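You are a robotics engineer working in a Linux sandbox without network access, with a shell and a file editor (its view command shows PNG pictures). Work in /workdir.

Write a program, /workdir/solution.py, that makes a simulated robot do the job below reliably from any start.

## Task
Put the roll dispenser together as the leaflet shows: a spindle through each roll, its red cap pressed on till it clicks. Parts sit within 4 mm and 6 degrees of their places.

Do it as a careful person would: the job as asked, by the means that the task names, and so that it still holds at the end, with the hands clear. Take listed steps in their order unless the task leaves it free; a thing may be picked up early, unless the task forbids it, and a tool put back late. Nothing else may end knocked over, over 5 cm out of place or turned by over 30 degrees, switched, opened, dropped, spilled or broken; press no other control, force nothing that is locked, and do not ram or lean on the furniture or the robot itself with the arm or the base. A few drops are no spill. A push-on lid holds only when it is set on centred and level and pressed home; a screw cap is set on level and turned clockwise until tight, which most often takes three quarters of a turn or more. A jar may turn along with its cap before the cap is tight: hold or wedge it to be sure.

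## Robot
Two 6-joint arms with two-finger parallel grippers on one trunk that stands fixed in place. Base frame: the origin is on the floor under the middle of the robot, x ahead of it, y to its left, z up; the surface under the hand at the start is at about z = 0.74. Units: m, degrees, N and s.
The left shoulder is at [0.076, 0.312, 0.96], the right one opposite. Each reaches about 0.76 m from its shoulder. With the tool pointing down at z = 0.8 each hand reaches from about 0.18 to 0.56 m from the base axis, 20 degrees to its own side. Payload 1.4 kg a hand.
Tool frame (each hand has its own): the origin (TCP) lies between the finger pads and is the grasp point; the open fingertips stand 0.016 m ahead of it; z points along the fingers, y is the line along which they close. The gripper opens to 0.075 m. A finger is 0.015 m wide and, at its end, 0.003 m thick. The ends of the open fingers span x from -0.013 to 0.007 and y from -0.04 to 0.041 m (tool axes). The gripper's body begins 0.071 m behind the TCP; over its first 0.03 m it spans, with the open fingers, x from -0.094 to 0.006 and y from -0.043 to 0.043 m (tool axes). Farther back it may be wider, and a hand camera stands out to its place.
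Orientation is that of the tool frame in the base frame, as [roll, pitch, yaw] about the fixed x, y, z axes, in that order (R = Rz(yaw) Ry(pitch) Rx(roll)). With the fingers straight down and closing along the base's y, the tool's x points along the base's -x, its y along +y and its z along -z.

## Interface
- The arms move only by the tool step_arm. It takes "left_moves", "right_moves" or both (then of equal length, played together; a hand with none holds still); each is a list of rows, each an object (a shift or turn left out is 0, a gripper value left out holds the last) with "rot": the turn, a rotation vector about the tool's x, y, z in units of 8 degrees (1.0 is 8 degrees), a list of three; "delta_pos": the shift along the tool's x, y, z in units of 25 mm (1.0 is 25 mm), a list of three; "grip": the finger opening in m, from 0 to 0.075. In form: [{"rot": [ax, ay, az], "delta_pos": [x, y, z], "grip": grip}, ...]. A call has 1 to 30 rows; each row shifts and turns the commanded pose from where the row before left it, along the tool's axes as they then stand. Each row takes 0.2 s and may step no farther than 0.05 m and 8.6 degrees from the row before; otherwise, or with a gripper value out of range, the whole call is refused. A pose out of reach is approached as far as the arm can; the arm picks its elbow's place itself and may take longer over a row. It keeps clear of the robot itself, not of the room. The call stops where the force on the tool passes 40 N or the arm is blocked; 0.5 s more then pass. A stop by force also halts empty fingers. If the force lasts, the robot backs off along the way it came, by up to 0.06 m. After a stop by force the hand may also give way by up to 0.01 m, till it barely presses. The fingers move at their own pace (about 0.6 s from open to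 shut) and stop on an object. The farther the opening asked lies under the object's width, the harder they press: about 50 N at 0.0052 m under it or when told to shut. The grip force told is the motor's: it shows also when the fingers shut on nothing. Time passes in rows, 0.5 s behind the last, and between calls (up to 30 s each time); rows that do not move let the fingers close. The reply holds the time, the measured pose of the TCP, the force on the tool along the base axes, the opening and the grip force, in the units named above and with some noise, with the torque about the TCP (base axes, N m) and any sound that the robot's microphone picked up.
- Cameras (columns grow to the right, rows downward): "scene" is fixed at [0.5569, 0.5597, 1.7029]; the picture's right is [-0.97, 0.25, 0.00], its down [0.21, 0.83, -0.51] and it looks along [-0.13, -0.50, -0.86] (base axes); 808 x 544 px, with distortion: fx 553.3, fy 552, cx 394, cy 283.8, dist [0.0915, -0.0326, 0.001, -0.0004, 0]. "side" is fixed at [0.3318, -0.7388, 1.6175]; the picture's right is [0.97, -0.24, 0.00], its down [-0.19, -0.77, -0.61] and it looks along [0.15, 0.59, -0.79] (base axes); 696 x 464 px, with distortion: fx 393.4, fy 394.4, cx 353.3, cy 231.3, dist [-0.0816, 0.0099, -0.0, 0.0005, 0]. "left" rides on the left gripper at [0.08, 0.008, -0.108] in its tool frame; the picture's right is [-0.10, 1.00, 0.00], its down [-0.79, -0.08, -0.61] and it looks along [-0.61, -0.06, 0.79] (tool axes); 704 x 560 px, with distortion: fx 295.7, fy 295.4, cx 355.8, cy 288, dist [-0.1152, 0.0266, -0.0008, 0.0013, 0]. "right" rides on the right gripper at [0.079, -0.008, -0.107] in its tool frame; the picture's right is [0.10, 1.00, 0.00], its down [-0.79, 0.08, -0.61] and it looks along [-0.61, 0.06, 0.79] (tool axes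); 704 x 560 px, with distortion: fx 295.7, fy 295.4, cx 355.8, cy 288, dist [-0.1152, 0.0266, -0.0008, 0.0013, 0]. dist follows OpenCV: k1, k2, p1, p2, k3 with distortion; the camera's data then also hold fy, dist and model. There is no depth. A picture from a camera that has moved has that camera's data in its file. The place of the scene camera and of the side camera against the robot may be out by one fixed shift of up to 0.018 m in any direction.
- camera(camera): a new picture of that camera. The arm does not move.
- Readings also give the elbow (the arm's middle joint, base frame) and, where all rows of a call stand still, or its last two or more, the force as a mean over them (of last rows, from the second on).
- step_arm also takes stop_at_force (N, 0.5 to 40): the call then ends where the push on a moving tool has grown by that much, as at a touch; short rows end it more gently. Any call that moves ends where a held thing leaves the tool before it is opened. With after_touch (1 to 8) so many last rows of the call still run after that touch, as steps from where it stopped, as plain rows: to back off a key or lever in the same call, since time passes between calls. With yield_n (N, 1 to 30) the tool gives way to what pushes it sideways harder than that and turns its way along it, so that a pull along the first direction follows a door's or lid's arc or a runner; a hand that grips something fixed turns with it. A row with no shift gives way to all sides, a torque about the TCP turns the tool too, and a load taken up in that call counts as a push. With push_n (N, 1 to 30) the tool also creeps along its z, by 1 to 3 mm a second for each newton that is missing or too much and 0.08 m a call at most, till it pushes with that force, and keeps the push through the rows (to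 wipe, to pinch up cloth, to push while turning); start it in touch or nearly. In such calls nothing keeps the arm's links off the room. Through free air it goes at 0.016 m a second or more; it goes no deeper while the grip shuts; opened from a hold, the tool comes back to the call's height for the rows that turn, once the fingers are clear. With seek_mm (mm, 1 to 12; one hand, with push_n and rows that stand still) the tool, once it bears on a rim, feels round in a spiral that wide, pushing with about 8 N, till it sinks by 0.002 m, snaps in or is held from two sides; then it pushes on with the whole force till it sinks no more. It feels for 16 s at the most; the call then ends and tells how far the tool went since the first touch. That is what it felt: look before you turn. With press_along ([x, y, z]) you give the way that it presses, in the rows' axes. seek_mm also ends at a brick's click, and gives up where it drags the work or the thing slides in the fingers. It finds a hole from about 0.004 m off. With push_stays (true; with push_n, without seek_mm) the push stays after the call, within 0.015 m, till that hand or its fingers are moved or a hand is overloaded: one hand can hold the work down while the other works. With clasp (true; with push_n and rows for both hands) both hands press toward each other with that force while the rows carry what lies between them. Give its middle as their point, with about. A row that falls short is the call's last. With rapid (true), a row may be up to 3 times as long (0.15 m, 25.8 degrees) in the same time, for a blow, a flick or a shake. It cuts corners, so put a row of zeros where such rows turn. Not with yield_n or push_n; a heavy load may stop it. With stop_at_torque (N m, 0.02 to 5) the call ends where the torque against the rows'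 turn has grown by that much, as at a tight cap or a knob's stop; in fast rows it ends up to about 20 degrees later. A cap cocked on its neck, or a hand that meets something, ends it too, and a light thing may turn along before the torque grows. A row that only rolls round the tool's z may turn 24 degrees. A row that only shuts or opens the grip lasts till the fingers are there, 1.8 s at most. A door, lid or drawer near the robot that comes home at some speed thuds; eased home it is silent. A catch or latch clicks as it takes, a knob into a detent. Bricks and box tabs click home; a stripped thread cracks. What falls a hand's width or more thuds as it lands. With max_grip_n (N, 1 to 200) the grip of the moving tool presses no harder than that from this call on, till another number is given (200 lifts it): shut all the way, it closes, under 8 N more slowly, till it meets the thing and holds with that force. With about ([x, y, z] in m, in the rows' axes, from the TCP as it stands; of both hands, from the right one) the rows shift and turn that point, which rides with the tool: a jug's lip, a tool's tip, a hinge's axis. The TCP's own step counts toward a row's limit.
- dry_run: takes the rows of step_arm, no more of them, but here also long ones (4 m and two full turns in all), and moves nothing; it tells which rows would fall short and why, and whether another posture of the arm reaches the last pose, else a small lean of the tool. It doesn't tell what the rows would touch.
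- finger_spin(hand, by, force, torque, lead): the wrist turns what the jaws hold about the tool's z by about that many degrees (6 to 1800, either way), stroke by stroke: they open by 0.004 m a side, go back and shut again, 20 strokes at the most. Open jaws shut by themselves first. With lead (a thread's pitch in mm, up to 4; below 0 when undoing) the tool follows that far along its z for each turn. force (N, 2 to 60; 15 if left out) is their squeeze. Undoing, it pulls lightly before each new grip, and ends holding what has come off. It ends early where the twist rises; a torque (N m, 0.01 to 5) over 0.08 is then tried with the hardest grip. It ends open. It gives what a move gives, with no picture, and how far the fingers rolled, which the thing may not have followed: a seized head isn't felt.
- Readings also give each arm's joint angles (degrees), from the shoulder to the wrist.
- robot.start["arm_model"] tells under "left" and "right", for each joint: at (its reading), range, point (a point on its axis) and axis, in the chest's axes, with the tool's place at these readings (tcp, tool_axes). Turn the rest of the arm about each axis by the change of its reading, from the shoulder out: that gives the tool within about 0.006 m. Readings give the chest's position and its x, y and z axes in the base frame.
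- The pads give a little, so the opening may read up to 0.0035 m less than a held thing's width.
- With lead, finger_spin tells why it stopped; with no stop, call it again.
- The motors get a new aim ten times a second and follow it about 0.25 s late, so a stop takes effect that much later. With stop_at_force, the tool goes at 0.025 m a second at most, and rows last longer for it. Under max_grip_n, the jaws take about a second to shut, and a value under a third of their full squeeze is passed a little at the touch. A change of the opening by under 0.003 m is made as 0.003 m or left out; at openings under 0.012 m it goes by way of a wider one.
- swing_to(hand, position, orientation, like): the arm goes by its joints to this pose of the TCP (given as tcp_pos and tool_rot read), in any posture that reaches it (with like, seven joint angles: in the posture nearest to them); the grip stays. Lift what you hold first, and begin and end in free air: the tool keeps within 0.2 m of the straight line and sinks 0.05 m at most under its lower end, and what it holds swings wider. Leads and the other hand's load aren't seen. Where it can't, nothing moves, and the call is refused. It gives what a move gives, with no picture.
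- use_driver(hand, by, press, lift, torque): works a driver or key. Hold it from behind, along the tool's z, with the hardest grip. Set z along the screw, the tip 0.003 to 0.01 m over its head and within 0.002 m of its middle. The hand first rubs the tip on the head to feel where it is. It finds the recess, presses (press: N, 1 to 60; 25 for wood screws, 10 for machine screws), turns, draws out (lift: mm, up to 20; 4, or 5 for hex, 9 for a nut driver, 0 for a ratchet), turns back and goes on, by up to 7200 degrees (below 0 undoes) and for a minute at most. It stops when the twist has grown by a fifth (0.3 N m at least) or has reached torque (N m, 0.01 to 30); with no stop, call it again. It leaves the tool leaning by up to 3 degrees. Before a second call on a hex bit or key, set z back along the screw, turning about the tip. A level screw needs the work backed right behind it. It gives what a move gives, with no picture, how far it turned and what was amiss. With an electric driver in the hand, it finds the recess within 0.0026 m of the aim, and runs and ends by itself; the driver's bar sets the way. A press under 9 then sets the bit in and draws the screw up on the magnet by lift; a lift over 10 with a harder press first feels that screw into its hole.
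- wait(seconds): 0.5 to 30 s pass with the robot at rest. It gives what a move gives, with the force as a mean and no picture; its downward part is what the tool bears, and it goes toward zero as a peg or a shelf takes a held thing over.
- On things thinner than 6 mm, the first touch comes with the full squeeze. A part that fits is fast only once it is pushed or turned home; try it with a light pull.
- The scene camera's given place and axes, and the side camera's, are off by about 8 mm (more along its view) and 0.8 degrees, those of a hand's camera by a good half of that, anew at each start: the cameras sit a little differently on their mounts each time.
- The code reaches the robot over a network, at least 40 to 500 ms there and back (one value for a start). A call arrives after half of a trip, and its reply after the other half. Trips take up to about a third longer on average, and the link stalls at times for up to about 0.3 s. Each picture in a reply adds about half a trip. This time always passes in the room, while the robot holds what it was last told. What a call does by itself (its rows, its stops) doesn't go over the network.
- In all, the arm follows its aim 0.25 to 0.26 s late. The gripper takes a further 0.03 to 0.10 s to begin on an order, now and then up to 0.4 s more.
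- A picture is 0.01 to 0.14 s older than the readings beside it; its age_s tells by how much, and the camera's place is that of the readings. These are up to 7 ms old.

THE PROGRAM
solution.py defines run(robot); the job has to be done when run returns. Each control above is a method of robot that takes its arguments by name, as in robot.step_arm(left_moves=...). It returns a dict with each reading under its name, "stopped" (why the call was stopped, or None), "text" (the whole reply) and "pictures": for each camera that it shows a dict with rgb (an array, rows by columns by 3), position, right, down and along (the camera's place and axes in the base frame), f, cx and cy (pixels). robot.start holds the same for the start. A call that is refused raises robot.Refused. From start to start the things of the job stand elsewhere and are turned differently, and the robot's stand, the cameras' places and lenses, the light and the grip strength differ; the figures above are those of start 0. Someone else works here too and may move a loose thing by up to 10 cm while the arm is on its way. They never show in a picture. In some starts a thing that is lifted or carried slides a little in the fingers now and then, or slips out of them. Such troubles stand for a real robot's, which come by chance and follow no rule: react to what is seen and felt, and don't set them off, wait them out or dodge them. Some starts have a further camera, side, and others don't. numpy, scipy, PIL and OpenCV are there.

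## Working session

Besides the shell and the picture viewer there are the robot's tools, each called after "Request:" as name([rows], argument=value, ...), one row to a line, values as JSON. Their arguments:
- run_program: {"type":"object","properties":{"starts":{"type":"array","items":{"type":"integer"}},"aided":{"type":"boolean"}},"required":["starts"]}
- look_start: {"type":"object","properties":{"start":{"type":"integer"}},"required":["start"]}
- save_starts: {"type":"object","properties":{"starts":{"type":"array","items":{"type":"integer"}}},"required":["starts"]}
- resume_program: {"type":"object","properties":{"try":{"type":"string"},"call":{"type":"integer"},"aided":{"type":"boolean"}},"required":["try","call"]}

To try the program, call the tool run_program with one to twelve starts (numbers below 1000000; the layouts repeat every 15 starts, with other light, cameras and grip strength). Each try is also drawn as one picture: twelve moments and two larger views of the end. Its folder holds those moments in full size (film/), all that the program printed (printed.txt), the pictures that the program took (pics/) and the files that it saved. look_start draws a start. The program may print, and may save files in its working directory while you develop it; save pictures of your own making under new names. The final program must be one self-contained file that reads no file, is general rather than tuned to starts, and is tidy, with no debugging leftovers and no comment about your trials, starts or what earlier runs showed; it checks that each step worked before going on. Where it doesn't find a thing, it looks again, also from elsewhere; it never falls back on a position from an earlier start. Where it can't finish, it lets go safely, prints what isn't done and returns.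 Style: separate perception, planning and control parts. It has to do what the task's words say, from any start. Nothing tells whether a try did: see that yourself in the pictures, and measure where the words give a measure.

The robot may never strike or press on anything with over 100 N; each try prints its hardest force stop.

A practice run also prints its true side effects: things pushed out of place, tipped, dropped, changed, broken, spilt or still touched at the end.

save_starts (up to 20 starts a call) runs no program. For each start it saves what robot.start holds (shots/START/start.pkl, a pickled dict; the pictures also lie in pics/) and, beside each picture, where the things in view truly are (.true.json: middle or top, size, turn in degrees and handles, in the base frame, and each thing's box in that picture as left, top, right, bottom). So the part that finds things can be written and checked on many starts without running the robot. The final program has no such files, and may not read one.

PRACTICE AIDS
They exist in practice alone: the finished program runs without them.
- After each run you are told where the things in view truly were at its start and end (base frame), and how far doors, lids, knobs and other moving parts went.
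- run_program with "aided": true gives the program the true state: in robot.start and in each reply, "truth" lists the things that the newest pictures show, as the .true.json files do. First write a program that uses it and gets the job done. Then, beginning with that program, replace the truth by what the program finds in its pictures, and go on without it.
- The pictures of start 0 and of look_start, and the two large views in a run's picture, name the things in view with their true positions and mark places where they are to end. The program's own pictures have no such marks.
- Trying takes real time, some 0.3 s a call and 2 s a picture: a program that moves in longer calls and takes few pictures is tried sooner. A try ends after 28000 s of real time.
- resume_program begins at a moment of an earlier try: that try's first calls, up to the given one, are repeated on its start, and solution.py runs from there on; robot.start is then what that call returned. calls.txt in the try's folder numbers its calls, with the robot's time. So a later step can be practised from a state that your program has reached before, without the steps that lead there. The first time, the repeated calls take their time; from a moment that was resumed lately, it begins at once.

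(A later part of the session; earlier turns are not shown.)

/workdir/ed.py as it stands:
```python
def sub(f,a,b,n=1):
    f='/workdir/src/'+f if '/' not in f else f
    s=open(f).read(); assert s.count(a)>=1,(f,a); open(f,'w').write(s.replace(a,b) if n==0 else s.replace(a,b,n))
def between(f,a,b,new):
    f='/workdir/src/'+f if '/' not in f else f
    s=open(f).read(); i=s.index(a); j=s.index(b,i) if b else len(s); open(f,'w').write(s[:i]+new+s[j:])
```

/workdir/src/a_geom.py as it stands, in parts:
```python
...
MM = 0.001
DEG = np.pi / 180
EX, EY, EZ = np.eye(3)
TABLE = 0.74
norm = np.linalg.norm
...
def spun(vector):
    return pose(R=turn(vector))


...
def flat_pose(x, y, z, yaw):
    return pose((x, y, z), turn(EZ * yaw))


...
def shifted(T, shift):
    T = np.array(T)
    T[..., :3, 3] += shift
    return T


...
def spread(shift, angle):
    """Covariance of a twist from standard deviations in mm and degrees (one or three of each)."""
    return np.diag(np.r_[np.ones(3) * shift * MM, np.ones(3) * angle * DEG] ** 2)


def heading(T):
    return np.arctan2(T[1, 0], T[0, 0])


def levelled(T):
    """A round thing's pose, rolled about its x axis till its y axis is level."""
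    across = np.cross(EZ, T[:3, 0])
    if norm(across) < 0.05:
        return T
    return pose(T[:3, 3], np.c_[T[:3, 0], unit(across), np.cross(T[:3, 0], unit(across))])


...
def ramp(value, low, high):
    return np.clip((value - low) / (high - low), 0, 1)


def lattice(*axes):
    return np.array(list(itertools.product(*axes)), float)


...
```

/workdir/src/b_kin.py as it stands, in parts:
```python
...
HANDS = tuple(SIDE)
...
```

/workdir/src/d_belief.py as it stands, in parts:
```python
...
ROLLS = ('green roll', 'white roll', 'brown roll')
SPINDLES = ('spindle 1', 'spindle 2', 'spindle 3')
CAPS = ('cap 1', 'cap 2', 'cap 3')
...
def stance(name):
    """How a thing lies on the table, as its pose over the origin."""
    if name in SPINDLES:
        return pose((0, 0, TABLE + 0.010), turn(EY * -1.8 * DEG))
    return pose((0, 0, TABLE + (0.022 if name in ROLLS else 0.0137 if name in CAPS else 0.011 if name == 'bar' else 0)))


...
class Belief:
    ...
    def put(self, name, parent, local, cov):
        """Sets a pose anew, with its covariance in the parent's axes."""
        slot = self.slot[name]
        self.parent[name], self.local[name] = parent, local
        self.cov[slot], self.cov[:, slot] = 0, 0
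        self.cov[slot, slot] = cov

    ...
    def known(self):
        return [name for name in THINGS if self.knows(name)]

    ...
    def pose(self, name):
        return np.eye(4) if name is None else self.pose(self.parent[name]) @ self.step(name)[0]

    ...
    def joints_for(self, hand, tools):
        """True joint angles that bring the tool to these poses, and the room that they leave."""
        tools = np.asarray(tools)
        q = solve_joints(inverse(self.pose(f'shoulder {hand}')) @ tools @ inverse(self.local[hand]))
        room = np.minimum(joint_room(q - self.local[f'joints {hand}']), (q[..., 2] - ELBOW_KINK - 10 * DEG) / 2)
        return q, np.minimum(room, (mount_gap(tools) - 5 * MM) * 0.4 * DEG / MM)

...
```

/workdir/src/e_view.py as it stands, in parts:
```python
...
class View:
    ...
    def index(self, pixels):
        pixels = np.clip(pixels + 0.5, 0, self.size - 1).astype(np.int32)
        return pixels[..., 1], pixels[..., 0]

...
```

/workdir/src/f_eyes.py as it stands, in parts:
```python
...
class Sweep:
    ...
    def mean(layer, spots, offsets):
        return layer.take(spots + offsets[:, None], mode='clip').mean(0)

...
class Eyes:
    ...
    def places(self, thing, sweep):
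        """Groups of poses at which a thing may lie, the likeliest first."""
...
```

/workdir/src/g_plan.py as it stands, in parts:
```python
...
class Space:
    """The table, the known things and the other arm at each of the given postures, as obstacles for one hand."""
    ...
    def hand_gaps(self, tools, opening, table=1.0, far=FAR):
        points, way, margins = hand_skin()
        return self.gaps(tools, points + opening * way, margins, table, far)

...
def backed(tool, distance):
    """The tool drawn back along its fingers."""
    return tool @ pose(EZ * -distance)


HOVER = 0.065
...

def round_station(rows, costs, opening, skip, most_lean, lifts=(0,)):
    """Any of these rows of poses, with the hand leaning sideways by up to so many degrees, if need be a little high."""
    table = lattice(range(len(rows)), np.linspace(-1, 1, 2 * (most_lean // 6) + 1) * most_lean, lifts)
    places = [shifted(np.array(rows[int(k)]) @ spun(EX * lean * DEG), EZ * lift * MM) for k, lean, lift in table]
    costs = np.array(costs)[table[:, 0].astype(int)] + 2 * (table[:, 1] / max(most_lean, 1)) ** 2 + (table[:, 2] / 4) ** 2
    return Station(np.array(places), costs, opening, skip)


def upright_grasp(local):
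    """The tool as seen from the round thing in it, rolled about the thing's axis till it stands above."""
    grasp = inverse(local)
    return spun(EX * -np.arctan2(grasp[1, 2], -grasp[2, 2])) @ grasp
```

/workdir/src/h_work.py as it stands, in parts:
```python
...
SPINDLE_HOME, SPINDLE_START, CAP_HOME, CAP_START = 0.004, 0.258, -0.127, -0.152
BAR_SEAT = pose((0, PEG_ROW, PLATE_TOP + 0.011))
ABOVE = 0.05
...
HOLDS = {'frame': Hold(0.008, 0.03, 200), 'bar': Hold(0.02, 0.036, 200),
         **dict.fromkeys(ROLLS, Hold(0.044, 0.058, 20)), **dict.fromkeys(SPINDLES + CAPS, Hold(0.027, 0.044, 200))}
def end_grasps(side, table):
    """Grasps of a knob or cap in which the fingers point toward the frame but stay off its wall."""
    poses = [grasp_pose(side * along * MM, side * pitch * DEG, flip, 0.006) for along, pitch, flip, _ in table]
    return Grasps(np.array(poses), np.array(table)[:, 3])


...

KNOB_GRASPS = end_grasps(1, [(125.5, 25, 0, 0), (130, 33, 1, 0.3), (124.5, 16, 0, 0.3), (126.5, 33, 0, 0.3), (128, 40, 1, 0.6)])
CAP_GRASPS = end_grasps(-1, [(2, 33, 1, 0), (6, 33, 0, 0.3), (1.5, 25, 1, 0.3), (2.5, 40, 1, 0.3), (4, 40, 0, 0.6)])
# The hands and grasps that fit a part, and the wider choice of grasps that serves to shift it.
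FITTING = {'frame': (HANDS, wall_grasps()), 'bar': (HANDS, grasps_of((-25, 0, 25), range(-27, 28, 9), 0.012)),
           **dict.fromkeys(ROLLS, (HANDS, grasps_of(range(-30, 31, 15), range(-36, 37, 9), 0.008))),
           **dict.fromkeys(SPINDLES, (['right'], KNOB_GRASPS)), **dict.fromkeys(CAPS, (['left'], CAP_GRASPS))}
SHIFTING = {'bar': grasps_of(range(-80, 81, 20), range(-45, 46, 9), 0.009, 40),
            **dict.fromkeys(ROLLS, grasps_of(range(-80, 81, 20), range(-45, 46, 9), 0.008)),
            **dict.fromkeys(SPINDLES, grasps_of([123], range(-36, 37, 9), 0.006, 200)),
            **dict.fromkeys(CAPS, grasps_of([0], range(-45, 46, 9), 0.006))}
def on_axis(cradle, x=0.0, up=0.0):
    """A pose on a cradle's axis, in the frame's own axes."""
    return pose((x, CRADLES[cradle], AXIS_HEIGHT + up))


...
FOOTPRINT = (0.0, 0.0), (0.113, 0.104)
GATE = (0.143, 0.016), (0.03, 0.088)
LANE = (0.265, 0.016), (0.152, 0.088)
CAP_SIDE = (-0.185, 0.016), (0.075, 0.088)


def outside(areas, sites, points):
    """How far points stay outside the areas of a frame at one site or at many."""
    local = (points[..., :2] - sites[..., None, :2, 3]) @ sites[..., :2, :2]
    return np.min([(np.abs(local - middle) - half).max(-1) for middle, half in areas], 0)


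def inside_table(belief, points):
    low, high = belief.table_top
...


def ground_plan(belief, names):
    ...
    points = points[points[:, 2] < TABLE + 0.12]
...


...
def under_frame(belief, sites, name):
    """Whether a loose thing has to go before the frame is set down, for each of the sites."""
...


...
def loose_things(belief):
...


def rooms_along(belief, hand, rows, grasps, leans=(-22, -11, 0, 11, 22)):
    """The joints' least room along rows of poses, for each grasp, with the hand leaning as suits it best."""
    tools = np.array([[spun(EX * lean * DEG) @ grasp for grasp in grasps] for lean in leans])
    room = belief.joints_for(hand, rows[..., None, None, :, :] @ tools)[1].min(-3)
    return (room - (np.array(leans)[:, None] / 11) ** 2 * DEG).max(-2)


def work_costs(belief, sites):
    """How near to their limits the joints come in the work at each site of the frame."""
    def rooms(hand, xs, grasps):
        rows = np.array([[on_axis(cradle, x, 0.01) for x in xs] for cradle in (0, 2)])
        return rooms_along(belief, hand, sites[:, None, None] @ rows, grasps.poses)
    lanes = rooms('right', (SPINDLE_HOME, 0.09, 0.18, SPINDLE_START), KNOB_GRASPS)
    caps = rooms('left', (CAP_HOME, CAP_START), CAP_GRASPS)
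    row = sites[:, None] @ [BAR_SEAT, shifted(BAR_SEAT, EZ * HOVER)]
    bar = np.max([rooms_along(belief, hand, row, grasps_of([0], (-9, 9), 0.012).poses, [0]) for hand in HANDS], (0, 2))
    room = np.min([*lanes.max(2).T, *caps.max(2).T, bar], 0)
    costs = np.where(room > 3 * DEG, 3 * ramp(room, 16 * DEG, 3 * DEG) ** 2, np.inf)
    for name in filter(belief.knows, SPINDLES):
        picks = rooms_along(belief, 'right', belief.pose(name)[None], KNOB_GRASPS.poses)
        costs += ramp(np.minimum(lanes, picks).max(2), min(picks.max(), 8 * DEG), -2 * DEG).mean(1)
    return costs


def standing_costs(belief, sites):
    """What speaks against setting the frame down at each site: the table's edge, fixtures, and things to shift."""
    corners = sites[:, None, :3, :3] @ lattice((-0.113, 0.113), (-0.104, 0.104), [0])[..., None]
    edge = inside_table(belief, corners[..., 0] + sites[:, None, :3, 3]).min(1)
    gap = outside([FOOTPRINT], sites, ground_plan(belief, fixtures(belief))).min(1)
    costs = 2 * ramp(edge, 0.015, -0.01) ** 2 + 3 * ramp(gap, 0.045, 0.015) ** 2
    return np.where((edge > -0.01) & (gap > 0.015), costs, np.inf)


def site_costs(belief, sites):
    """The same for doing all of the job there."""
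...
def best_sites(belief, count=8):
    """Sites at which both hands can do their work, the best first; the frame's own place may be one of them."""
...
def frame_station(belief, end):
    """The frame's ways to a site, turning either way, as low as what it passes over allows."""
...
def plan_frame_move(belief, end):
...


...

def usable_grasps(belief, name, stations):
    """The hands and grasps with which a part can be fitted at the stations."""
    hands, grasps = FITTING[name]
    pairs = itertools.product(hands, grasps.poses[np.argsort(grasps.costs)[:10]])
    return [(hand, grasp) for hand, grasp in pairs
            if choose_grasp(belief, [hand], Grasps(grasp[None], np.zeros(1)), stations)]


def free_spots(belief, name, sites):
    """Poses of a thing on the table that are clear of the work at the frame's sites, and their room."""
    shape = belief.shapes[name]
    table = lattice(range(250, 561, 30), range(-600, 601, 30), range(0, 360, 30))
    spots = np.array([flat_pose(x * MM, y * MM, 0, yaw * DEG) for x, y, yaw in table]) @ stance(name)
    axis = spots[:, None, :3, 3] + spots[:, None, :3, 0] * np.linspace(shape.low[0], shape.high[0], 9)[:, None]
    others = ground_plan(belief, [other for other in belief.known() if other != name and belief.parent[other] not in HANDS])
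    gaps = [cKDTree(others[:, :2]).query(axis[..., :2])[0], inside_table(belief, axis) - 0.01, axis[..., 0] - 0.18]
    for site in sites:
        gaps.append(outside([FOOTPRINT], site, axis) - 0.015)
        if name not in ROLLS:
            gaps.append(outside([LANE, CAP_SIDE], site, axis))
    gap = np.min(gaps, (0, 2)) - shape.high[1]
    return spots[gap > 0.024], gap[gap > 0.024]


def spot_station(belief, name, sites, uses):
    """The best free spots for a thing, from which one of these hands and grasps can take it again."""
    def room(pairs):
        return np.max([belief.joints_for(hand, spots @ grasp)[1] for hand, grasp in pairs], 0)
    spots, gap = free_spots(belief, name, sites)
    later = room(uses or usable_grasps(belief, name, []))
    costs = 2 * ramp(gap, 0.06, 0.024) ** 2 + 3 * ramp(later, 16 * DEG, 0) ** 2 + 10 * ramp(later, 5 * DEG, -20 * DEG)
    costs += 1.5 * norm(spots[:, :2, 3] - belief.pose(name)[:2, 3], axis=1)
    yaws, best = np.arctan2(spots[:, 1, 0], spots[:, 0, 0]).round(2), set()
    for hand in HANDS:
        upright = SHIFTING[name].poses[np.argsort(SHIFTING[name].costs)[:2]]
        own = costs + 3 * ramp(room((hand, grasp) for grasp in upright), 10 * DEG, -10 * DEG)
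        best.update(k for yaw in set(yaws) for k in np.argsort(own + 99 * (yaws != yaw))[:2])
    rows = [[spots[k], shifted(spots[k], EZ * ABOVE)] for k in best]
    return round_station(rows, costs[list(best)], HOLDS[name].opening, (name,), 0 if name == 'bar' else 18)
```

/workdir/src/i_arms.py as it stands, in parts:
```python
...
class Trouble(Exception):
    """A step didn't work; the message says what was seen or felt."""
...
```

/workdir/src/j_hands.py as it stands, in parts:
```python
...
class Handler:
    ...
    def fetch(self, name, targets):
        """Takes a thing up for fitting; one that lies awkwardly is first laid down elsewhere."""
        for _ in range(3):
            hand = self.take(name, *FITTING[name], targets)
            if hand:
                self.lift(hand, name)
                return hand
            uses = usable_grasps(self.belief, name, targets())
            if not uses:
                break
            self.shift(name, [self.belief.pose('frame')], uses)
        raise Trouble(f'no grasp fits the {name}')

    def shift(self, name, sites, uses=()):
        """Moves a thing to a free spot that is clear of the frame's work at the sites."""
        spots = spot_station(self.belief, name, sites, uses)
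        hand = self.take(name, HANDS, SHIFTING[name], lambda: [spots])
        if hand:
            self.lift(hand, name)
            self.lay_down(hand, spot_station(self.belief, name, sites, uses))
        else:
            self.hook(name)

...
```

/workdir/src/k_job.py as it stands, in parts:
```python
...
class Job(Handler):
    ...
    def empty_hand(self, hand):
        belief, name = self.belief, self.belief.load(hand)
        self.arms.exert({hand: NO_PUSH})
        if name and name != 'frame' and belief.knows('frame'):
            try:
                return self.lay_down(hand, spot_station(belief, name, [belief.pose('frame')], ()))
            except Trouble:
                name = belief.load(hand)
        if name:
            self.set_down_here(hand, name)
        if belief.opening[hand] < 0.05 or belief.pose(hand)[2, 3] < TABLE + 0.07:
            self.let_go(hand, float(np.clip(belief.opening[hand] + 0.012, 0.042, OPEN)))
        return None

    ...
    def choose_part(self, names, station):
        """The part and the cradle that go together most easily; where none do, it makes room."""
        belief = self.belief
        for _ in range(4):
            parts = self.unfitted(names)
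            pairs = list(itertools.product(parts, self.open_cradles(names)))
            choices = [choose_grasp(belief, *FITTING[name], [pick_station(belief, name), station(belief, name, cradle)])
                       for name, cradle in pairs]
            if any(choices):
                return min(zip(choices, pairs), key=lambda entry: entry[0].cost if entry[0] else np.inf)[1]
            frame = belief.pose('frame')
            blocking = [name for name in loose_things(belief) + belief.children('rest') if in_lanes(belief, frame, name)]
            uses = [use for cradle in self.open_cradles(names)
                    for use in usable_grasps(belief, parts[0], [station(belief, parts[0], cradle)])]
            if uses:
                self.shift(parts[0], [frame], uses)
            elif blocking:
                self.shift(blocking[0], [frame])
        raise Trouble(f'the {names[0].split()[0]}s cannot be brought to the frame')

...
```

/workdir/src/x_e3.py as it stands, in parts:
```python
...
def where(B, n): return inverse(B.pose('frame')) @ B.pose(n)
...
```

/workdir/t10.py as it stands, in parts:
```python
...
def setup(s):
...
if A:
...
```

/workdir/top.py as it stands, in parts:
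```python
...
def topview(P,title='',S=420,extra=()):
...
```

```bash
cd /workdir && python3 - <<'EOF'
exec(open('ed.py').read())
between('h_work.py',"def work_costs(","def standing_costs(",'''def fitting_rooms(belief, hand, name, sites):
    """The same for fitting a part: by site of the frame, by cradle that it may go to, and by grasp."""
    if name in SPINDLES + CAPS:
        xs = (CAP_HOME, CAP_START) if name in CAPS else (SPINDLE_HOME, 0.09, 0.18, SPINDLE_START)
        rows = [[on_axis(cradle, x, 0.01) for x in xs] for cradle in (0, 2)]
    else:
        seat = BAR_SEAT if name == 'bar' else on_axis(ROLLS.index(name))
        rows = [[seat, shifted(seat, EZ * HOVER)]]
    leans = [0] if name == 'bar' else range(-22, 23, 11)
    return rooms_along(belief, hand, sites[:, None, None] @ rows, usual_grasps(FITTING[name][1]), leans)


def work_costs(belief, sites):
    """How near to their limits the joints come in the work at each site of the frame."""
    lanes, caps = fitting_rooms(belief, 'right', SPINDLES[0], sites), fitting_rooms(belief, 'left', CAPS[0], sites)
    bar = np.max([fitting_rooms(belief, hand, 'bar', sites) for hand in HANDS], 0)
    room = np.min([rooms.max(2).min(1) for rooms in (lanes, caps, bar)], 0)
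    costs = np.where(room > 3 * DEG, 3 * ramp(room, 16 * DEG, 3 * DEG) ** 2, np.inf)
    for name in filter(belief.knows, SPINDLES):
        picks = rooms_along(belief, 'right', belief.pose(name)[None], usual_grasps(KNOB_GRASPS), range(-22, 23, 11))
        costs += ramp(np.minimum(lanes, picks).max(2), 9 * DEG, 2 * DEG).mean(1)
    return costs


''')
sub('h_work.py',"grasps, leans=(-22, -11, 0, 11, 22)):","grasps, leans):")
between('h_work.py',"def usable_grasps(","def free_spots(","")
between('h_work.py',"def spot_station(","    yaws, best",'''def spot_station(belief, name, sites):
    """The best free spots for a thing, from which it can be taken again as it has to be held at the last site."""
    def room(pairs):
        return np.max([belief.joints_for(hand, spots @ grasp)[1] for hand, grasp in pairs], 0)
    hands, grasps = FITTING[name]
    spots, gap = free_spots(belief, name, sites)
    uses = np.array([fitting_rooms(belief, hand, name, sites[-1][None])[0].min(0) for hand in hands])
    later = room((hands[h], usual_grasps(grasps)[g]) for h, g in np.argwhere(uses > min(uses.max(), 12 * DEG) - 3 * DEG))
    costs = 2 * ramp(gap, 0.06, 0.024) ** 2 + 3 * ramp(later, 16 * DEG, 0) ** 2 + 10 * ramp(later, 5 * DEG, -20 * DEG)
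    costs += 1.5 * norm(spots[:, :2, 3] - belief.pose(name)[:2, 3], axis=1)
''')
sub('h_work.py',"""        upright = SHIFTING[name].poses[np.argsort(SHIFTING[name].costs)[:2]]
        own = costs + 3 * ramp(room((hand, grasp) for grasp in upright), 10 * DEG, -10 * DEG)
""","""        own = costs + 3 * ramp(room((hand, grasp) for grasp in usual_grasps(SHIFTING[name])), 10 * DEG, -10 * DEG)
""")
sub('g_plan.py',"def round_station(",'''def usual_grasps(grasps):
    return grasps.poses[np.argsort(grasps.costs)[:6]]


def round_station(''')
between('h_work.py',"KNOB_GRASPS = end_grasps","CAP_GRASPS",'''KNOB_GRASPS = end_grasps(1, [(125.5, 25, 0, 0), (130, 33, 1, 0.3), (124.5, 16, 0, 0.2), (128, 40, 1, 0.6),
                             (124, 6, 0, 0.5), (124.5, -5, 0, 0.9), (126.5, 33, 0, 1)])
''')
between('j_hands.py',"            uses = usable_grasps(","        raise Trouble(f'no grasp fits","            self.shift(name, [self.belief.pose('frame')])\n")
sub('j_hands.py',"sites, uses=()):","sites):")
sub('j_hands.py',"sites, uses)","sites)",0)
sub('k_job.py',"[belief.pose('frame')], ()))","[belief.pose('frame')]))")
between('k_job.py',"            uses = [use for","        raise Trouble(f'the {names[0]","            self.shift((blocking + parts)[0], [frame])\n")
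EOF
cat > fall.sh <<'EOF'
#!/bin/bash
# usage: fall.sh [jitter]
j=${1:-0}
(python3 fake.py 0 0.$j 2.$j 4.$j 6.$j 8.$j 10.$j 12.$j > f0.txt 2>&1 ) & python3 fake.py 0 1.$j 3.$j 5.$j 7.$j 9.$j 11.$j 13.$j 14.$j > f1.txt 2>&1; wait; grep -hv "put together" f0.txt f1.txt | cut -c1-330 | uniq -c
EOF
chmod +x fall.sh; ./fall.sh
```

```text
      1 == 0: t 464 calls 228 pics 53 compute 13 (worst 5.3) real~22 min frame [365.  60.] -72 takes 15 
      1 == 2: t 453 calls 226 pics 53 compute 11 (worst 5.5) real~22 min frame [379.  40.] -72 takes 15 {('fit_bar', 'bar', 'frame'): -0.9}
      1 == 4: t 487 calls 238 pics 56 compute 14 (worst 5.8) real~23 min frame [ 335. -220.] -108 takes 16 
      1 == 6: t 476 calls 237 pics 56 compute 12 (worst 5.1) real~23 min frame [380. 240.] -78 takes 16 {('fit_bar', 'bar', 'frame'): -0.9}
      1 == 8: t 559 calls 272 pics 64 compute 15 (worst 4.6) real~27 min frame [425. 300.] -96 takes 19 
      1 == 10: t 579 calls 275 pics 65 compute 16 (worst 2.9) real~27 min frame [350. 340.] -90 takes 19 {('shift', 'left', 'table'): -2.1}
      1 == 12: t 451 calls 226 pics 53 compute 13 (worst 5.0) real~22 min frame [409.  60.] -72 takes 15 
      1 == 1: t 541 calls 272 pics 65 compute 15 (worst 4.8) real~26 min frame [395. 320.] -96 takes 19 {('shift', 'right', 'table'): -0.2}
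      1 == 3: t 543 calls 258 pics 61 compute 14 (worst 5.4) real~26 min frame [470. 140.] -84 takes 17 {('hook', 'right', 'bar'): -0.7, ('fit_bar', 'bar', 'frame'): -0.9}
      1 == 5: t 480 calls 238 pics 55 compute 17 (worst 5.3) real~23 min frame [ 350. -180.] -78 takes 16 
      1 == 7: t 488 calls 239 pics 56 compute 11 (worst 5.2) real~24 min frame [424. 100.] -78 takes 16 
      1 == 9: t 447 calls 224 pics 53 compute 8 (worst 3.7) real~22 min frame [380. 100.] -102 takes 15 
      1 == 11: t 495 calls 241 pics 56 compute 16 (worst 7.3) real~24 min frame [ 350. -200.] -102 takes 16 {('shift', 'right', 'table'): -0.2}
      1 == 13: t 456 calls 226 pics 53 compute 13 (worst 4.9) real~22 min frame [379.  80.] -72 takes 15 {('fit_bar', 'bar', 'frame'): -0.1}
      6 Trying again: the caps cannot be brought to the frame
      1 Not done: fitting cap 3, fitting the guide bar
      1 == 14: t 1115 calls 569 pics 136 compute 42 (worst 6.4) real~52 min frame [349. 259.] -90 takes 41 
```

```bash
cd /workdir && (python3 fake.py 1 14 > f0.txt 2>&1 ) & cd /workdir; python3 fake.py 1 8 10 1 3 > f1.txt 2>&1; wait; grep -v took f0.txt | head -24| cut -c1-200;  grep -v took f1.txt | grep -v " 77[5-9]\.\]" | cut -c1-120
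```

```text
      59 left let go cap 2 at [550. 240. 754.] 60 lean 9
      86 left let go cap 3 at [520. 300. 754.] 90 lean 0
     114 right let go frame at [349. 259. 740.] -90 lean 20
     146 left let go green roll at [425. 259. 776.] -90 lean 18
     170 left let go white roll at [365. 259. 776.] -90 lean 0
     197 left let go brown roll at [305. 259. 776.] -90 lean 0
     224 left let go cap 1 at [550. 120. 754.] -90 lean 18
     247 right let go spindle 1 at [ 550. -180.  750.] -90 lean 20
     289 right let go spindle 1 at [425. 256. 777.] -90 lean 33
     315 right let go spindle 2 at [ 550. -180.  750.] -90 lean 20
     353 right let go spindle 2 at [365. 256. 777.] -90 lean 33
     379 right let go spindle 3 at [ 550. -180.  750.] -90 lean 29
     418 right let go spindle 3 at [305. 256. 777.] -90 lean 33
     464 left let go cap 1 at [425. 386. 779.] -90 lean 25
     467 right let go spindle 1 at [425. 256. 777.] -90 lean 33
     519 left let go cap 3 at [365. 386. 779.] -90 lean 25
     523 right let go spindle 2 at [365. 256. 777.] -90 lean 33
     553 left let go cap 2 at [550. 240. 754.] 60 lean 0
     574 left let go cap 2 at [550. 240. 754.] 60 lean 0
     594 left let go cap 2 at [550. 240. 754.] 60 lean 0
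     615 left let go cap 2 at [550. 240. 754.] 60 lean 0
Trying again: the caps cannot be brought to the frame
     652 left let go cap 2 at [550. 240. 754.] 60 lean 0
     672 left let go cap 2 at [550. 240. 754.] 60 lean 0
      58 left let go frame at [544. 262. 740.] 178 lean 10
      89 left let go green roll at [310.  30. 762.] -120 lean 0
     112 left let go frame at [425. 300. 740.] -96 lean 0
     375 left let go cap 2 at [280. 600. 754.] 120 lean 0
     444 left let go cap 3 at [310. 570. 754.] -90 lean 27
     510 right let go bar at [250.   0. 751.] 90 lean 27
     548 left let go bar at [337. 309. 764.] -96 lean 18
The dispenser is put together.
== 8: t 565 calls 272 pics 64 compute 21 (worst 4.7) real~27 min frame [425. 300.] -96 takes 19 
      58 left let go frame at [350. 340. 740.] -90 lean 0
     111 left let go white roll at [550. 270. 762.] 90 lean 27
     303 left let go cap 1 at [550. 480. 754.] 90 lean 0
     385 left let go cap 2 at [550. 270. 754.] -90 lean 45
     459 left let go cap 3 at [550. 270. 754.] -90 lean 45
     530 right let go bar at [ 340. -180.  751.] 0 lean 18
     564 left let go bar at [261. 340. 764.] 90 lean 18
The dispenser is put together.
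== 10: t 581 calls 275 pics 65 compute 18 (worst 4.3) real~28 min frame [350. 340.] -90 takes 19 {('shift', 'left', 'tab
      59 left let go white roll at [370. 510. 762.] 0 lean 0
      79 left let go frame at [395. 320. 740.] -96 lean 0
     292 left let go cap 1 at [250. 600. 754.] -90 lean 0
     355 left let go cap 2 at [250. 600. 754.] -90 lean 18
     419 left let go cap 3 at [250. 600. 754.] -90 lean 36
     486 right let go bar at [550.  90. 751.] 90 lean 45
     523 left let go bar at [307. 329. 764.] -96 lean 18
The dispenser is put together.
== 1: t 540 calls 272 pics 65 compute 14 (worst 4.7) real~26 min frame [395. 320.] -96 takes 19 {('shift', 'right', 'tab
      59 left let go brown roll at [340. 510. 762.] 120 lean 0
      80 left let go frame at [470. 140. 740.] -84 lean 0
     343 left let go cap 1 at [430. 480. 754.] 120 lean 0
     417 left let go cap 3 at [490. 510. 754.] -60 lean 18
     519 right let go bar at [381. 131. 764.] 96 lean 18
The dispenser is put together.
== 3: t 544 calls 258 pics 61 compute 16 (worst 5.6) real~26 min frame [470. 140.] -84 takes 17 {('hook', 'right', 'bar'
```

```bash
cd /workdir && python3 - <<'EOF'
exec(open('ed.py').read())
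between('h_work.py',"def work_costs(","def standing_costs(",'''def work_costs(belief, sites):
    """How near to their limits the joints come at each site of the frame, and how many parts need two grasps."""
    rooms, costs = [], np.zeros(len(sites))
    for names in (SPINDLES, CAPS, ['bar']):
        hands, grasps = FITTING[names[0]]
        fits = np.concatenate([fitting_rooms(belief, hand, names[0], sites) for hand in hands], 2)
        rooms.append(fits.max(2).min(1))
        for name in filter(belief.knows, names):
            picks = [rooms_along(belief, hand, belief.pose(name)[None], usual_grasps(grasps), LEANS) for hand in hands]
            costs += 0.8 * ramp(np.minimum(fits, np.concatenate(picks)).max(2), 9 * DEG, 2 * DEG).mean(1)
    room = np.min(rooms, 0)
    return np.where(room > 3 * DEG, costs + 3 * ramp(room, 16 * DEG, 3 * DEG) ** 2, np.inf)


''')
sub('h_work.py',"leans = [0] if name == 'bar' else range(-22, 23, 11)","leans = [0] if name == 'bar' else LEANS")
sub('h_work.py',"CAP_SIDE = (-0.185, 0.016), (0.075, 0.088)\n","CAP_SIDE = (-0.185, 0.016), (0.075, 0.088)\nLEANS = (-22, -11, 0, 11, 22)\n")
between('h_work.py',"CAP_GRASPS = end_grasps","# The hands and grasps",'''CAP_GRASPS = end_grasps(-1, [(2, 33, 1, 0), (6, 33, 0, 0.3), (1.5, 22, 1, 0.3), (4, 40, 0, 0.6),
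                             (1.5, 10, 1, 0.7), (1.5, -2, 1, 1.2), (2.5, 42, 1, 1.3)])
''')
between('h_work.py',"def spot_station(",None,'''def spot_station(belief, name, sites):
    """The best free spots for a thing, from which it can be taken again as it has to be held at the last site."""
    def rooms(hand, grasps):
        return belief.joints_for(hand, spots[:, None, None] @ [grasps, backed(grasps, HOVER)])[1].min(1)
    hands, grasps = FITTING[name][0], usual_grasps(FITTING[name][1])
    spots, gap = free_spots(belief, name, sites)
    fits = np.concatenate([fitting_rooms(belief, hand, name, sites[-1][None])[0].min(0) for hand in hands])
    later = np.hstack([rooms(hand, grasps) for hand in hands]) - np.maximum(min(fits.max(), 9 * DEG) - fits, 0) * 9
    costs = 2 * ramp(gap, 0.06, 0.024) ** 2 + 3 * ramp(later.max(1), 16 * DEG, 0) ** 2
    costs += 10 * ramp(later.max(1), 5 * DEG, -20 * DEG)
    way = norm(spots[:, :2, 3] - belief.pose(name)[:2, 3], axis=1)
    costs += 1.5 * way + 3 * (way < 0.02) * (spots[:, :3, 0] @ belief.pose(name)[:3, 0] > 0.9)
    yaws, best = np.arctan2(spots[:, 1, 0], spots[:, 0, 0]).round(2), []
    for hand in HANDS:
        own = costs + 3 * ramp(rooms(hand, usual_grasps(SHIFTING[name])).max(1), 10 * DEG, -10 * DEG)
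        best += [k for yaw in np.unique(yaws) for k in np.argsort(own + 99 * (yaws != yaw))[:2] if k not in best]
    tools = spots[best] @ grasps[later[best].argmax(1) % len(grasps)]
    tight = ramp(Space(belief, hands[0], (name,)).hand_gaps(tools, HOLDS[name].opening, np.inf), 0.012, 0.002)
    rows = [[spots[k], shifted(spots[k], EZ * ABOVE)] for k in best]
    return round_station(rows, costs[best] + 5 * tight, HOLDS[name].opening, (name,), 0 if name == 'bar' else 18)
''')
EOF
sed -i 's/HOLDS\[name\].opening, np.inf), 0.012/HOLDS[name].opening, 9), 0.012/' src/h_work.py
./fall.sh
```

```text
      1 == 0: t 458 calls 227 pics 53 compute 14 (worst 7.2) real~22 min frame [380.  40.] -84 takes 15 
      1 == 2: t 428 calls 213 pics 50 compute 12 (worst 6.2) real~21 min frame [379.  40.] -84 takes 14 {('fit_bar', 'bar', 'frame'): -0.9}
      1 == 4: t 485 calls 239 pics 56 compute 14 (worst 5.6) real~23 min frame [ 455. -160.] -90 takes 16 
      1 == 6: t 477 calls 236 pics 56 compute 14 (worst 5.9) real~23 min frame [485. 260.] -102 takes 16 
      1 == 8: t 529 calls 261 pics 61 compute 19 (worst 5.5) real~25 min frame [425. 300.] -96 takes 18 
      1 == 10: t 537 calls 261 pics 62 compute 16 (worst 3.2) real~26 min frame [350. 340.] -90 takes 18 
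      1 == 12: t 454 calls 226 pics 53 compute 13 (worst 6.1) real~22 min frame [394. 120.] -66 takes 15 
      5 Trying again: no grasp fits the bar
      1 == 1: t 850 calls 451 pics 106 compute 27 (worst 4.2) real~40 min frame [440. 300.] -108 takes 31 
      1 == 3: t 504 calls 245 pics 58 compute 16 (worst 6.9) real~24 min frame [470. 140.] -84 takes 16 {('hook', 'right', 'bar'): -0.7, ('fit_bar', 'bar', 'frame'): -0.9}
      1 == 5: t 483 calls 238 pics 55 compute 20 (worst 6.4) real~23 min frame [ 350. -180.] -78 takes 16 
      1 == 7: t 461 calls 227 pics 53 compute 13 (worst 5.2) real~22 min frame [424. 100.] -78 takes 15 
      1 == 9: t 454 calls 224 pics 53 compute 14 (worst 6.5) real~22 min frame [380. 100.] -102 takes 15 
      1 == 11: t 489 calls 239 pics 56 compute 17 (worst 7.8) real~24 min frame [ 365. -200.] -108 takes 16 {('shift', 'right', 'table'): -0.2}
      1 == 13: t 424 calls 214 pics 50 compute 11 (worst 5.4) real~21 min frame [424. 100.] -84 takes 14 {('fit_bar', 'bar', 'frame'): -0.1}
      1 == 14: t 566 calls 269 pics 62 compute 17 (worst 7.3) real~27 min frame [380.  80.] -72 takes 18 {('fit_bar', 'bar', 'frame'): -0.7}
```

```bash
cd /workdir && python3 fake.py 1 1 | grep "bar" | cut -c1-120 | head -24
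```

```text
     435 right took bar lean 0
     445 right let go bar at [ 490. -240.  751.] 0 lean 0
     456 right took bar lean 0
     465 right let go bar at [ 520. -240.  751.] 0 lean 0
     477 right took bar lean 9
     486 right let go bar at [ 490. -240.  751.] 0 lean 9
Trying again: no grasp fits the bar
     513 right took bar lean 0
     522 right let go bar at [ 520. -240.  751.] 0 lean 0
     534 right took bar lean 9
     543 right let go bar at [ 490. -240.  751.] 0 lean 9
     554 right took bar lean 0
     563 right let go bar at [ 520. -240.  751.] 0 lean 0
Trying again: no grasp fits the bar
     585 right took bar lean 9
     594 right let go bar at [ 490. -240.  751.] 0 lean 9
     606 right took bar lean 0
     614 right let go bar at [ 520. -240.  751.] 0 lean 0
     626 right took bar lean 9
     635 right let go bar at [ 490. -240.  751.] 0 lean 9
Trying again: no grasp fits the bar
     657 right took bar lean 0
     666 right let go bar at [ 520. -240.  751.] 0 lean 0
     678 right took bar lean 9
```

```bash
cd /workdir && python3 - <<'EOF'
exec(open('ed.py').read())
between('g_plan.py',"def usual_grasps(","def round_station",'''def usual_grasps(grasps):
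    """The cheapest grasp of each orientation."""
    poses = grasps.poses[np.argsort(grasps.costs)]
    return poses[np.sort(np.unique(poses[:, :3, :3].round(3) + 0.0, axis=0, return_index=True)[1])]


''')
between('h_work.py',"def rooms_along(","def standing_costs(",'''def rooms_along(belief, hands, rows, grasps, leans=LEANS):
    """The joints' least room along rows of poses, for each hand and grasp, at the lean that suits it best."""
    tools = np.array([[spun(EX * lean * DEG) @ grasp for grasp in grasps] for lean in leans])
    slant = 18 * DEG * (1 + tools[:, :, 2, 2])
    return np.concatenate([(belief.joints_for(hand, rows[..., None, None, :, :] @ tools)[1].min(-3) - slant).max(-2)
                           for hand in hands], -1)


def fitting_rooms(belief, name, sites):
    """The same for fitting a part: by site of the frame, by cradle that it may go to, and by hand and grasp."""
    if name in SPINDLES + CAPS:
        xs = (CAP_HOME, CAP_START) if name in CAPS else (SPINDLE_HOME, 0.09, 0.18, SPINDLE_START)
        rows = [[on_axis(cradle, x, 0.01) for x in xs] for cradle in (0, 2)]
    else:
        seat = BAR_SEAT if name == 'bar' else on_axis(ROLLS.index(name))
        rows = [[seat, shifted(seat, EZ * HOVER)]]
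    hands, grasps = FITTING[name]
    return rooms_along(belief, hands, sites[:, None, None] @ rows, usual_grasps(grasps), [0] if name == 'bar' else LEANS)


def work_costs(belief, sites):
    """How near to their limits the joints come at each site of the frame, and how many parts need two grasps."""
    rooms, costs = [], np.zeros(len(sites))
    for names in (SPINDLES, CAPS, ['bar']):
        hands, grasps = FITTING[names[0]]
        fits = fitting_rooms(belief, names[0], sites)
        rooms.append(fits.max(2).min(1))
        for name in filter(belief.knows, names):
            picks = rooms_along(belief, hands, belief.pose(name)[None], usual_grasps(grasps))
            costs += 0.8 * ramp(np.minimum(fits, picks).max(2), 7 * DEG, 0).mean(1)
    room = np.min(rooms, 0)
    return np.where(room > DEG, costs + 3 * ramp(room, 14 * DEG, DEG) ** 2, np.inf)


''')
between('h_work.py',"def free_spots(",None,'''def free_spots(belief, name, sites):
    """Poses of a thing on the table that are clear of the work at the frame's sites, and their room."""
    shape = belief.shapes[name]
    table = lattice(range(250, 581, 30), range(-600, 601, 30), range(0, 360, 30))
    spots = np.array([flat_pose(x * MM, y * MM, 0, yaw * DEG) for x, y, yaw in table]) @ stance(name)
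    axis = spots[:, None, :3, 3] + spots[:, None, :3, 0] * np.linspace(shape.low[0], shape.high[0], 9)[:, None]
    others = ground_plan(belief, [other for other in belief.known() if other != name and belief.parent[other] not in HANDS])
    gaps = [cKDTree(others[:, :2]).query(axis[..., :2])[0], inside_table(belief, axis) - 0.01, axis[..., 0] - 0.18]
    for site in sites:
        gaps.append(outside([FOOTPRINT], site, axis) - 0.015)
        for area, parts in ((LANE, SPINDLES), (GATE, CAPS), (CAP_SIDE, CAPS)):
            if name not in ROLLS and any(belief.parent.get(part) != 'frame' for part in parts):
                gaps.append(outside([area], site, axis))
    gap = np.min(gaps, (0, 2)) - shape.high[1]
    return spots[gap > 0.024], gap[gap > 0.024]


def spot_station(belief, name, sites):
    """The best free spots to which a thing can be brought, and from which it can go on to the frame's last site."""
    def linked(hands, grasps, elsewhere):
        rooms = rooms_along(belief, hands, spots[:, None] @ [np.eye(4), pose(EZ * 0.04)], grasps, [0])
        return rooms - 5 * np.maximum(min(elsewhere.max(), 7 * DEG) - elsewhere, 0)
    now, (spots, gap) = belief.pose(name), free_spots(belief, name, sites)
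    if belief.parent[name] in HANDS:
        there = linked([belief.parent[name]], [upright_grasp(belief.local[name])], np.zeros(1))
    else:
        grasps = usual_grasps(SHIFTING[name])
        there = linked(HANDS, grasps, rooms_along(belief, HANDS, levelled(now)[None], grasps))
    hands, grasps = FITTING[name][0], usual_grasps(FITTING[name][1])
    onward = linked(hands, grasps, fitting_rooms(belief, name, sites[-1][None])[0].min(0))
    way = norm(spots[:, :2, 3] - now[:2, 3], axis=1)
    costs = 2 * ramp(gap, 0.06, 0.024) ** 2 + 1.5 * way + 3 * (way < 0.02) * (spots[:, :3, 0] @ now[:3, 0] > 0.9)
    costs += 2 * ramp(onward.max(1), 14 * DEG, 0) ** 2 + 10 * ramp(onward.max(1), 2 * DEG, -30 * DEG)
    order = np.argsort(costs + 12 * ramp(there.max(1), 6 * DEG, -10 * DEG))
    yaws = np.arctan2(spots[order, 1, 0], spots[order, 0, 0]).round(2)
    best = order[sorted({*range(16), *(k for yaw in set(yaws) for k in np.flatnonzero(yaws == yaw)[:2])})]
    tools = spots[best] @ grasps[onward[best].argmax(1) % len(grasps)]
    tight = ramp(Space(belief, hands[0], (name,)).hand_gaps(tools, HOLDS[name].opening, 9), 0.012, 0.002)
    rows = [[spots[k], shifted(spots[k], EZ * ABOVE)] for k in best]
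    return round_station(rows, costs[best] + 5 * tight, HOLDS[name].opening, (name,), 0 if name == 'bar' else 18)
''')
EOF
./fall.sh
```

```text
      1 == 0: t 428 calls 215 pics 50 compute 12 (worst 6.2) real~21 min frame [335.  60.] -78 takes 14 
      1 == 2: t 425 calls 213 pics 50 compute 9 (worst 5.1) real~21 min frame [379.  40.] -84 takes 14 {('fit_bar', 'bar', 'frame'): -0.9}
      1 == 4: t 481 calls 240 pics 56 compute 12 (worst 5.7) real~23 min frame [ 455. -160.] -90 takes 16 
      1 == 6: t 453 calls 223 pics 53 compute 10 (worst 5.0) real~22 min frame [365. 240.] -72 takes 15 {('fit_bar', 'bar', 'frame'): -0.9}
      1 == 8: t 523 calls 260 pics 61 compute 18 (worst 5.2) real~25 min frame [470. 300.] -108 takes 18 
      1 == 10: t 534 calls 261 pics 62 compute 14 (worst 4.1) real~26 min frame [350. 340.] -90 takes 18 
      1 == 12: t 455 calls 226 pics 53 compute 13 (worst 6.5) real~22 min frame [409. 100.] -66 takes 15 
      1 == 1: t 498 calls 247 pics 59 compute 12 (worst 4.1) real~24 min frame [440. 300.] -108 takes 17 
      1 == 3: t 483 calls 233 pics 55 compute 12 (worst 4.3) real~23 min frame [335. 120.] -84 takes 15 {('hook', 'right', 'bar'): -0.7, ('fit_bar', 'bar', 'frame'): -0.9}
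      1 == 5: t 478 calls 238 pics 55 compute 15 (worst 4.8) real~23 min frame [ 350. -180.] -78 takes 16 
      1 == 7: t 462 calls 227 pics 53 compute 14 (worst 6.9) real~22 min frame [409. 100.] -66 takes 15 
      1 == 9: t 445 calls 225 pics 53 compute 11 (worst 5.9) real~22 min frame [335. 100.] -90 takes 15 
      6 Trying again: no grasp fits the white roll
      1 Not done: laying in the white roll, laying in the brown roll, fitting spindle 1, fitting spindle 2, fitting spindle 3, fitting cap 1, fitting cap 2, fitting cap 3, fitting the guide bar
      1 == 11: t 568 calls 292 pics 74 compute 46 (worst 8.0) real~27 min frame [ 365. -220.] -114 takes 21 
      6 Trying again: no grasp fits the green roll
      1 Not done: laying in the green roll, laying in the white roll, laying in the brown roll, fitting spindle 1, fitting spindle 2, fitting spindle 3, fitting cap 1, fitting cap 2, fitting cap 3, fitting the guide bar
      1 == 13: t 569 calls 256 pics 66 compute 48 (worst 7.1) real~27 min frame [570.  47.] -91 takes 18 
      6 Trying again: the right hand has no clear way
      1 Not done: laying in the green roll, laying in the white roll, laying in the brown roll, fitting spindle 1, fitting spindle 2, fitting spindle 3, fitting cap 1, fitting cap 2, fitting cap 3, fitting the guide bar
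      1 == 14: t 321 calls 157 pics 26 compute 41 (worst 8.1) real~16 min frame [ 530. -120.] -90 takes 9 
```

```bash
cd /workdir && cat > t11.py <<'EOF'
import sys; AA=sys.argv[1:]; sys.argv=['x']
exec(open('t10.py').read())
for s in map(int,AA):
    R,J,B=setup(s)
    print(s,'frame',B.pose('frame')[:2,3])
    for site in best_sites(B,12):
        c=plan_frame_move(B,site); print('  ',site[:2,3],round(heading(site)/DEG),site_costs(B,site[None]),work_costs(B,site[None]),frame_station(B,site).costs,c and (round(c.cost,1),c.hand),[n for n in loose_things(B) if under_frame(B,site,n)])
EOF
python3 t11.py 13 14 & python3 fake.py 1 11 | head -14 | cut -c1-120; wait
```

```text
13 frame [0.57 0.05]
   [0.38 0.08] -78 [1.91] [0.8] [0.8] (np.float64(1.2), 'left') []
   [0.57 0.05] -91 [3.62] [1.39] [0.28] (np.float64(0.7), 'left') ['white roll']
   [0.42 0.1 ] -84 [1.97] [0.97] [0.77] (np.float64(1.2), 'left') []
   [0.38 0.08] -72 [2.24] [0.8] [0.82] (np.float64(1.3), 'left') []
   [0.4  0.08] -78 [2.] [0.8] [0.8] (np.float64(1.2), 'left') []
   [0.41 0.08] -78 [2.11] [0.8] [0.8] (np.float64(1.2), 'left') []
   [0.42 0.08] -78 [2.24] [0.8] [0.8] (np.float64(1.2), 'left') []
   [0.4 0.1] -66 [2.03] [0.96] [0.84] (np.float64(1.3), 'left') ['green roll']
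   [0.42 0.1 ] -78 [1.8] [0.8] [0.8] (np.float64(1.2), 'left') ['green roll']
   [0.42 0.12] -72 [1.8] [0.8] [0.82] (np.float64(1.3), 'left') ['green roll']
   [0.41 0.1 ] -78 [1.8] [0.8] [0.8] (np.float64(1.2), 'left') ['green roll']
   [0.42 0.14] -72 [1.8] [0.8] [0.82] (np.float64(1.3), 'left') ['green roll']
14 frame [ 0.55 -0.21]
   [ 0.53 -0.12] -90 [3.66] [2.66] [0.3] (np.float64(0.4), 'right') ['brown roll']
   [0.4  0.08] -66 [2.43] [2.43] [0.39] (np.float64(0.5), 'right') ['brown roll', 'cap 1', 'cap 2']
   [ 0.5  -0.14] -90 [3.4] [2.4] [0.3] (np.float64(0.4), 'right') ['green roll', 'brown roll']
   [ 0.47 -0.14] -96 [3.4] [2.4] [0.28] (np.float64(0.4), 'right') ['green roll', 'brown roll']
   [ 0.48 -0.14] -96 [3.43] [2.43] [0.28] (np.float64(0.4), 'right') ['green roll', 'brown roll']
   [ 0.52 -0.12] -90 [3.43] [2.43] [0.3] (np.float64(0.4), 'right') ['green roll', 'brown roll']
   [ 0.5  -0.12] -90 [3.43] [2.43] [0.3] (np.float64(0.4), 'right') ['green roll', 'brown roll']
   [ 0.5  -0.12] -96 [3.43] [2.43] [0.28] (np.float64(0.4), 'right') ['green roll', 'brown roll']
   [ 0.48 -0.12] -96 [3.43] [2.43] [0.28] (np.float64(0.4), 'right') ['green roll', 'brown roll']
   [0.38 0.08] -72 [2.61] [2.61] [0.84] (np.float64(0.9), 'right') ['brown roll', 'cap 1', 'cap 2']
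   [ 0.47 -0.14] -102 [3.44] [2.44] [0.3] (np.float64(0.4), 'right') ['green roll', 'brown roll']
   [ 0.5 -0.1] -96 [3.43] [2.43] [0.28] (np.float64(0.4), 'right') ['green roll', 'brown roll']
      49 right took green roll lean 0
      62 right let go green roll at [ 340. -510.  762.] -60 lean 0
      75 right took frame lean 10
      85 right let go frame at [ 365. -220.  740.] -114 lean 10
      97 right took green roll lean 0
     110 right let go green roll at [ 434. -251.  776.] 66 lean 0
     125 left took white roll lean 20
     138 left let go white roll at [550. 240. 762.] -60 lean 9
     151 left took white roll lean 9
     160 left let go white roll at [550. 270. 762.] -60 lean 9
     173 left took white roll lean 6
     182 left let go white roll at [520. 300. 762.] -60 lean 0
Trying again: no grasp fits the white roll
     205 left took white roll lean 0
```

```bash
cd /workdir && cat > t12.py <<'EOF'
import sys; AA=sys.argv[1:]; sys.argv=['x']
exec(open('t10.py').read())
R,J,B=setup(11)
B.put('frame',None,flat_pose(.365,-.22,TABLE,-114*DEG),spread(1,1)); B.put('green roll','frame',on_axis(0),spread(1,1))
B.put('white roll',None,flat_pose(.55,.24,0,-60*DEG)@stance('white roll'),spread(1,1))
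S=spot_station(B,'white roll',[B.pose('frame')])
for T,c in list(zip(S.places[3::7,0],S.costs[3::7]))[:20]: print((T[:2,3]/MM).round(),round(heading(T)/DEG),round(c,1),end=' | ')
print(fitting_rooms(B,'white roll',B.pose('frame')[None])/DEG)
print(B.table_top)
cv2.imwrite('v/a.png',topview({n:B.pose(n) for n in B.known()}))
EOF
python3 t12.py
```

```text
[580. 240.] -30 0.0 | [580. 240.] -60 0.0 | [550. 270.] -60 0.0 | [580. 210.] -60 0.1 | [580. 270.] -60 0.1 | [580. 270.] -30 0.1 | [580. 270.] 0 0.1 | [550. 300.] -60 0.1 | [550. 300.] -30 0.1 | [580. 300.] -30 0.1 | [580. 300.] -60 0.1 | [520. 300.] -60 0.1 | [580. 180.] -60 0.1 | [580. 300.] 0 0.1 | [550. 330.] -30 0.1 | [580. 330.] 30 0.1 | [550. 300.] 30 0.3 | [280. 210.] -90 0.4 | [280. 180.] -90 0.4 | [550. 300.] 90 0.6 | [[[ -6.16  -7.    -3.24  -7.22  -7.22  -7.22  -8.2  -11.98  -1.91  -1.32 -10.13 -18.65  -0.97   8.07 -26.24 -13.92  12.56  -1.6   44.85   3.24  42.5   -0.07   5.93  46.6    8.01  44.34
    -4.02  37.49   9.47  43.36  26.92  -8.61  41.66  10.32 -14.43  13.84]]]
(array([ 0.17, -0.77]), array([1.02, 0.48]))
```

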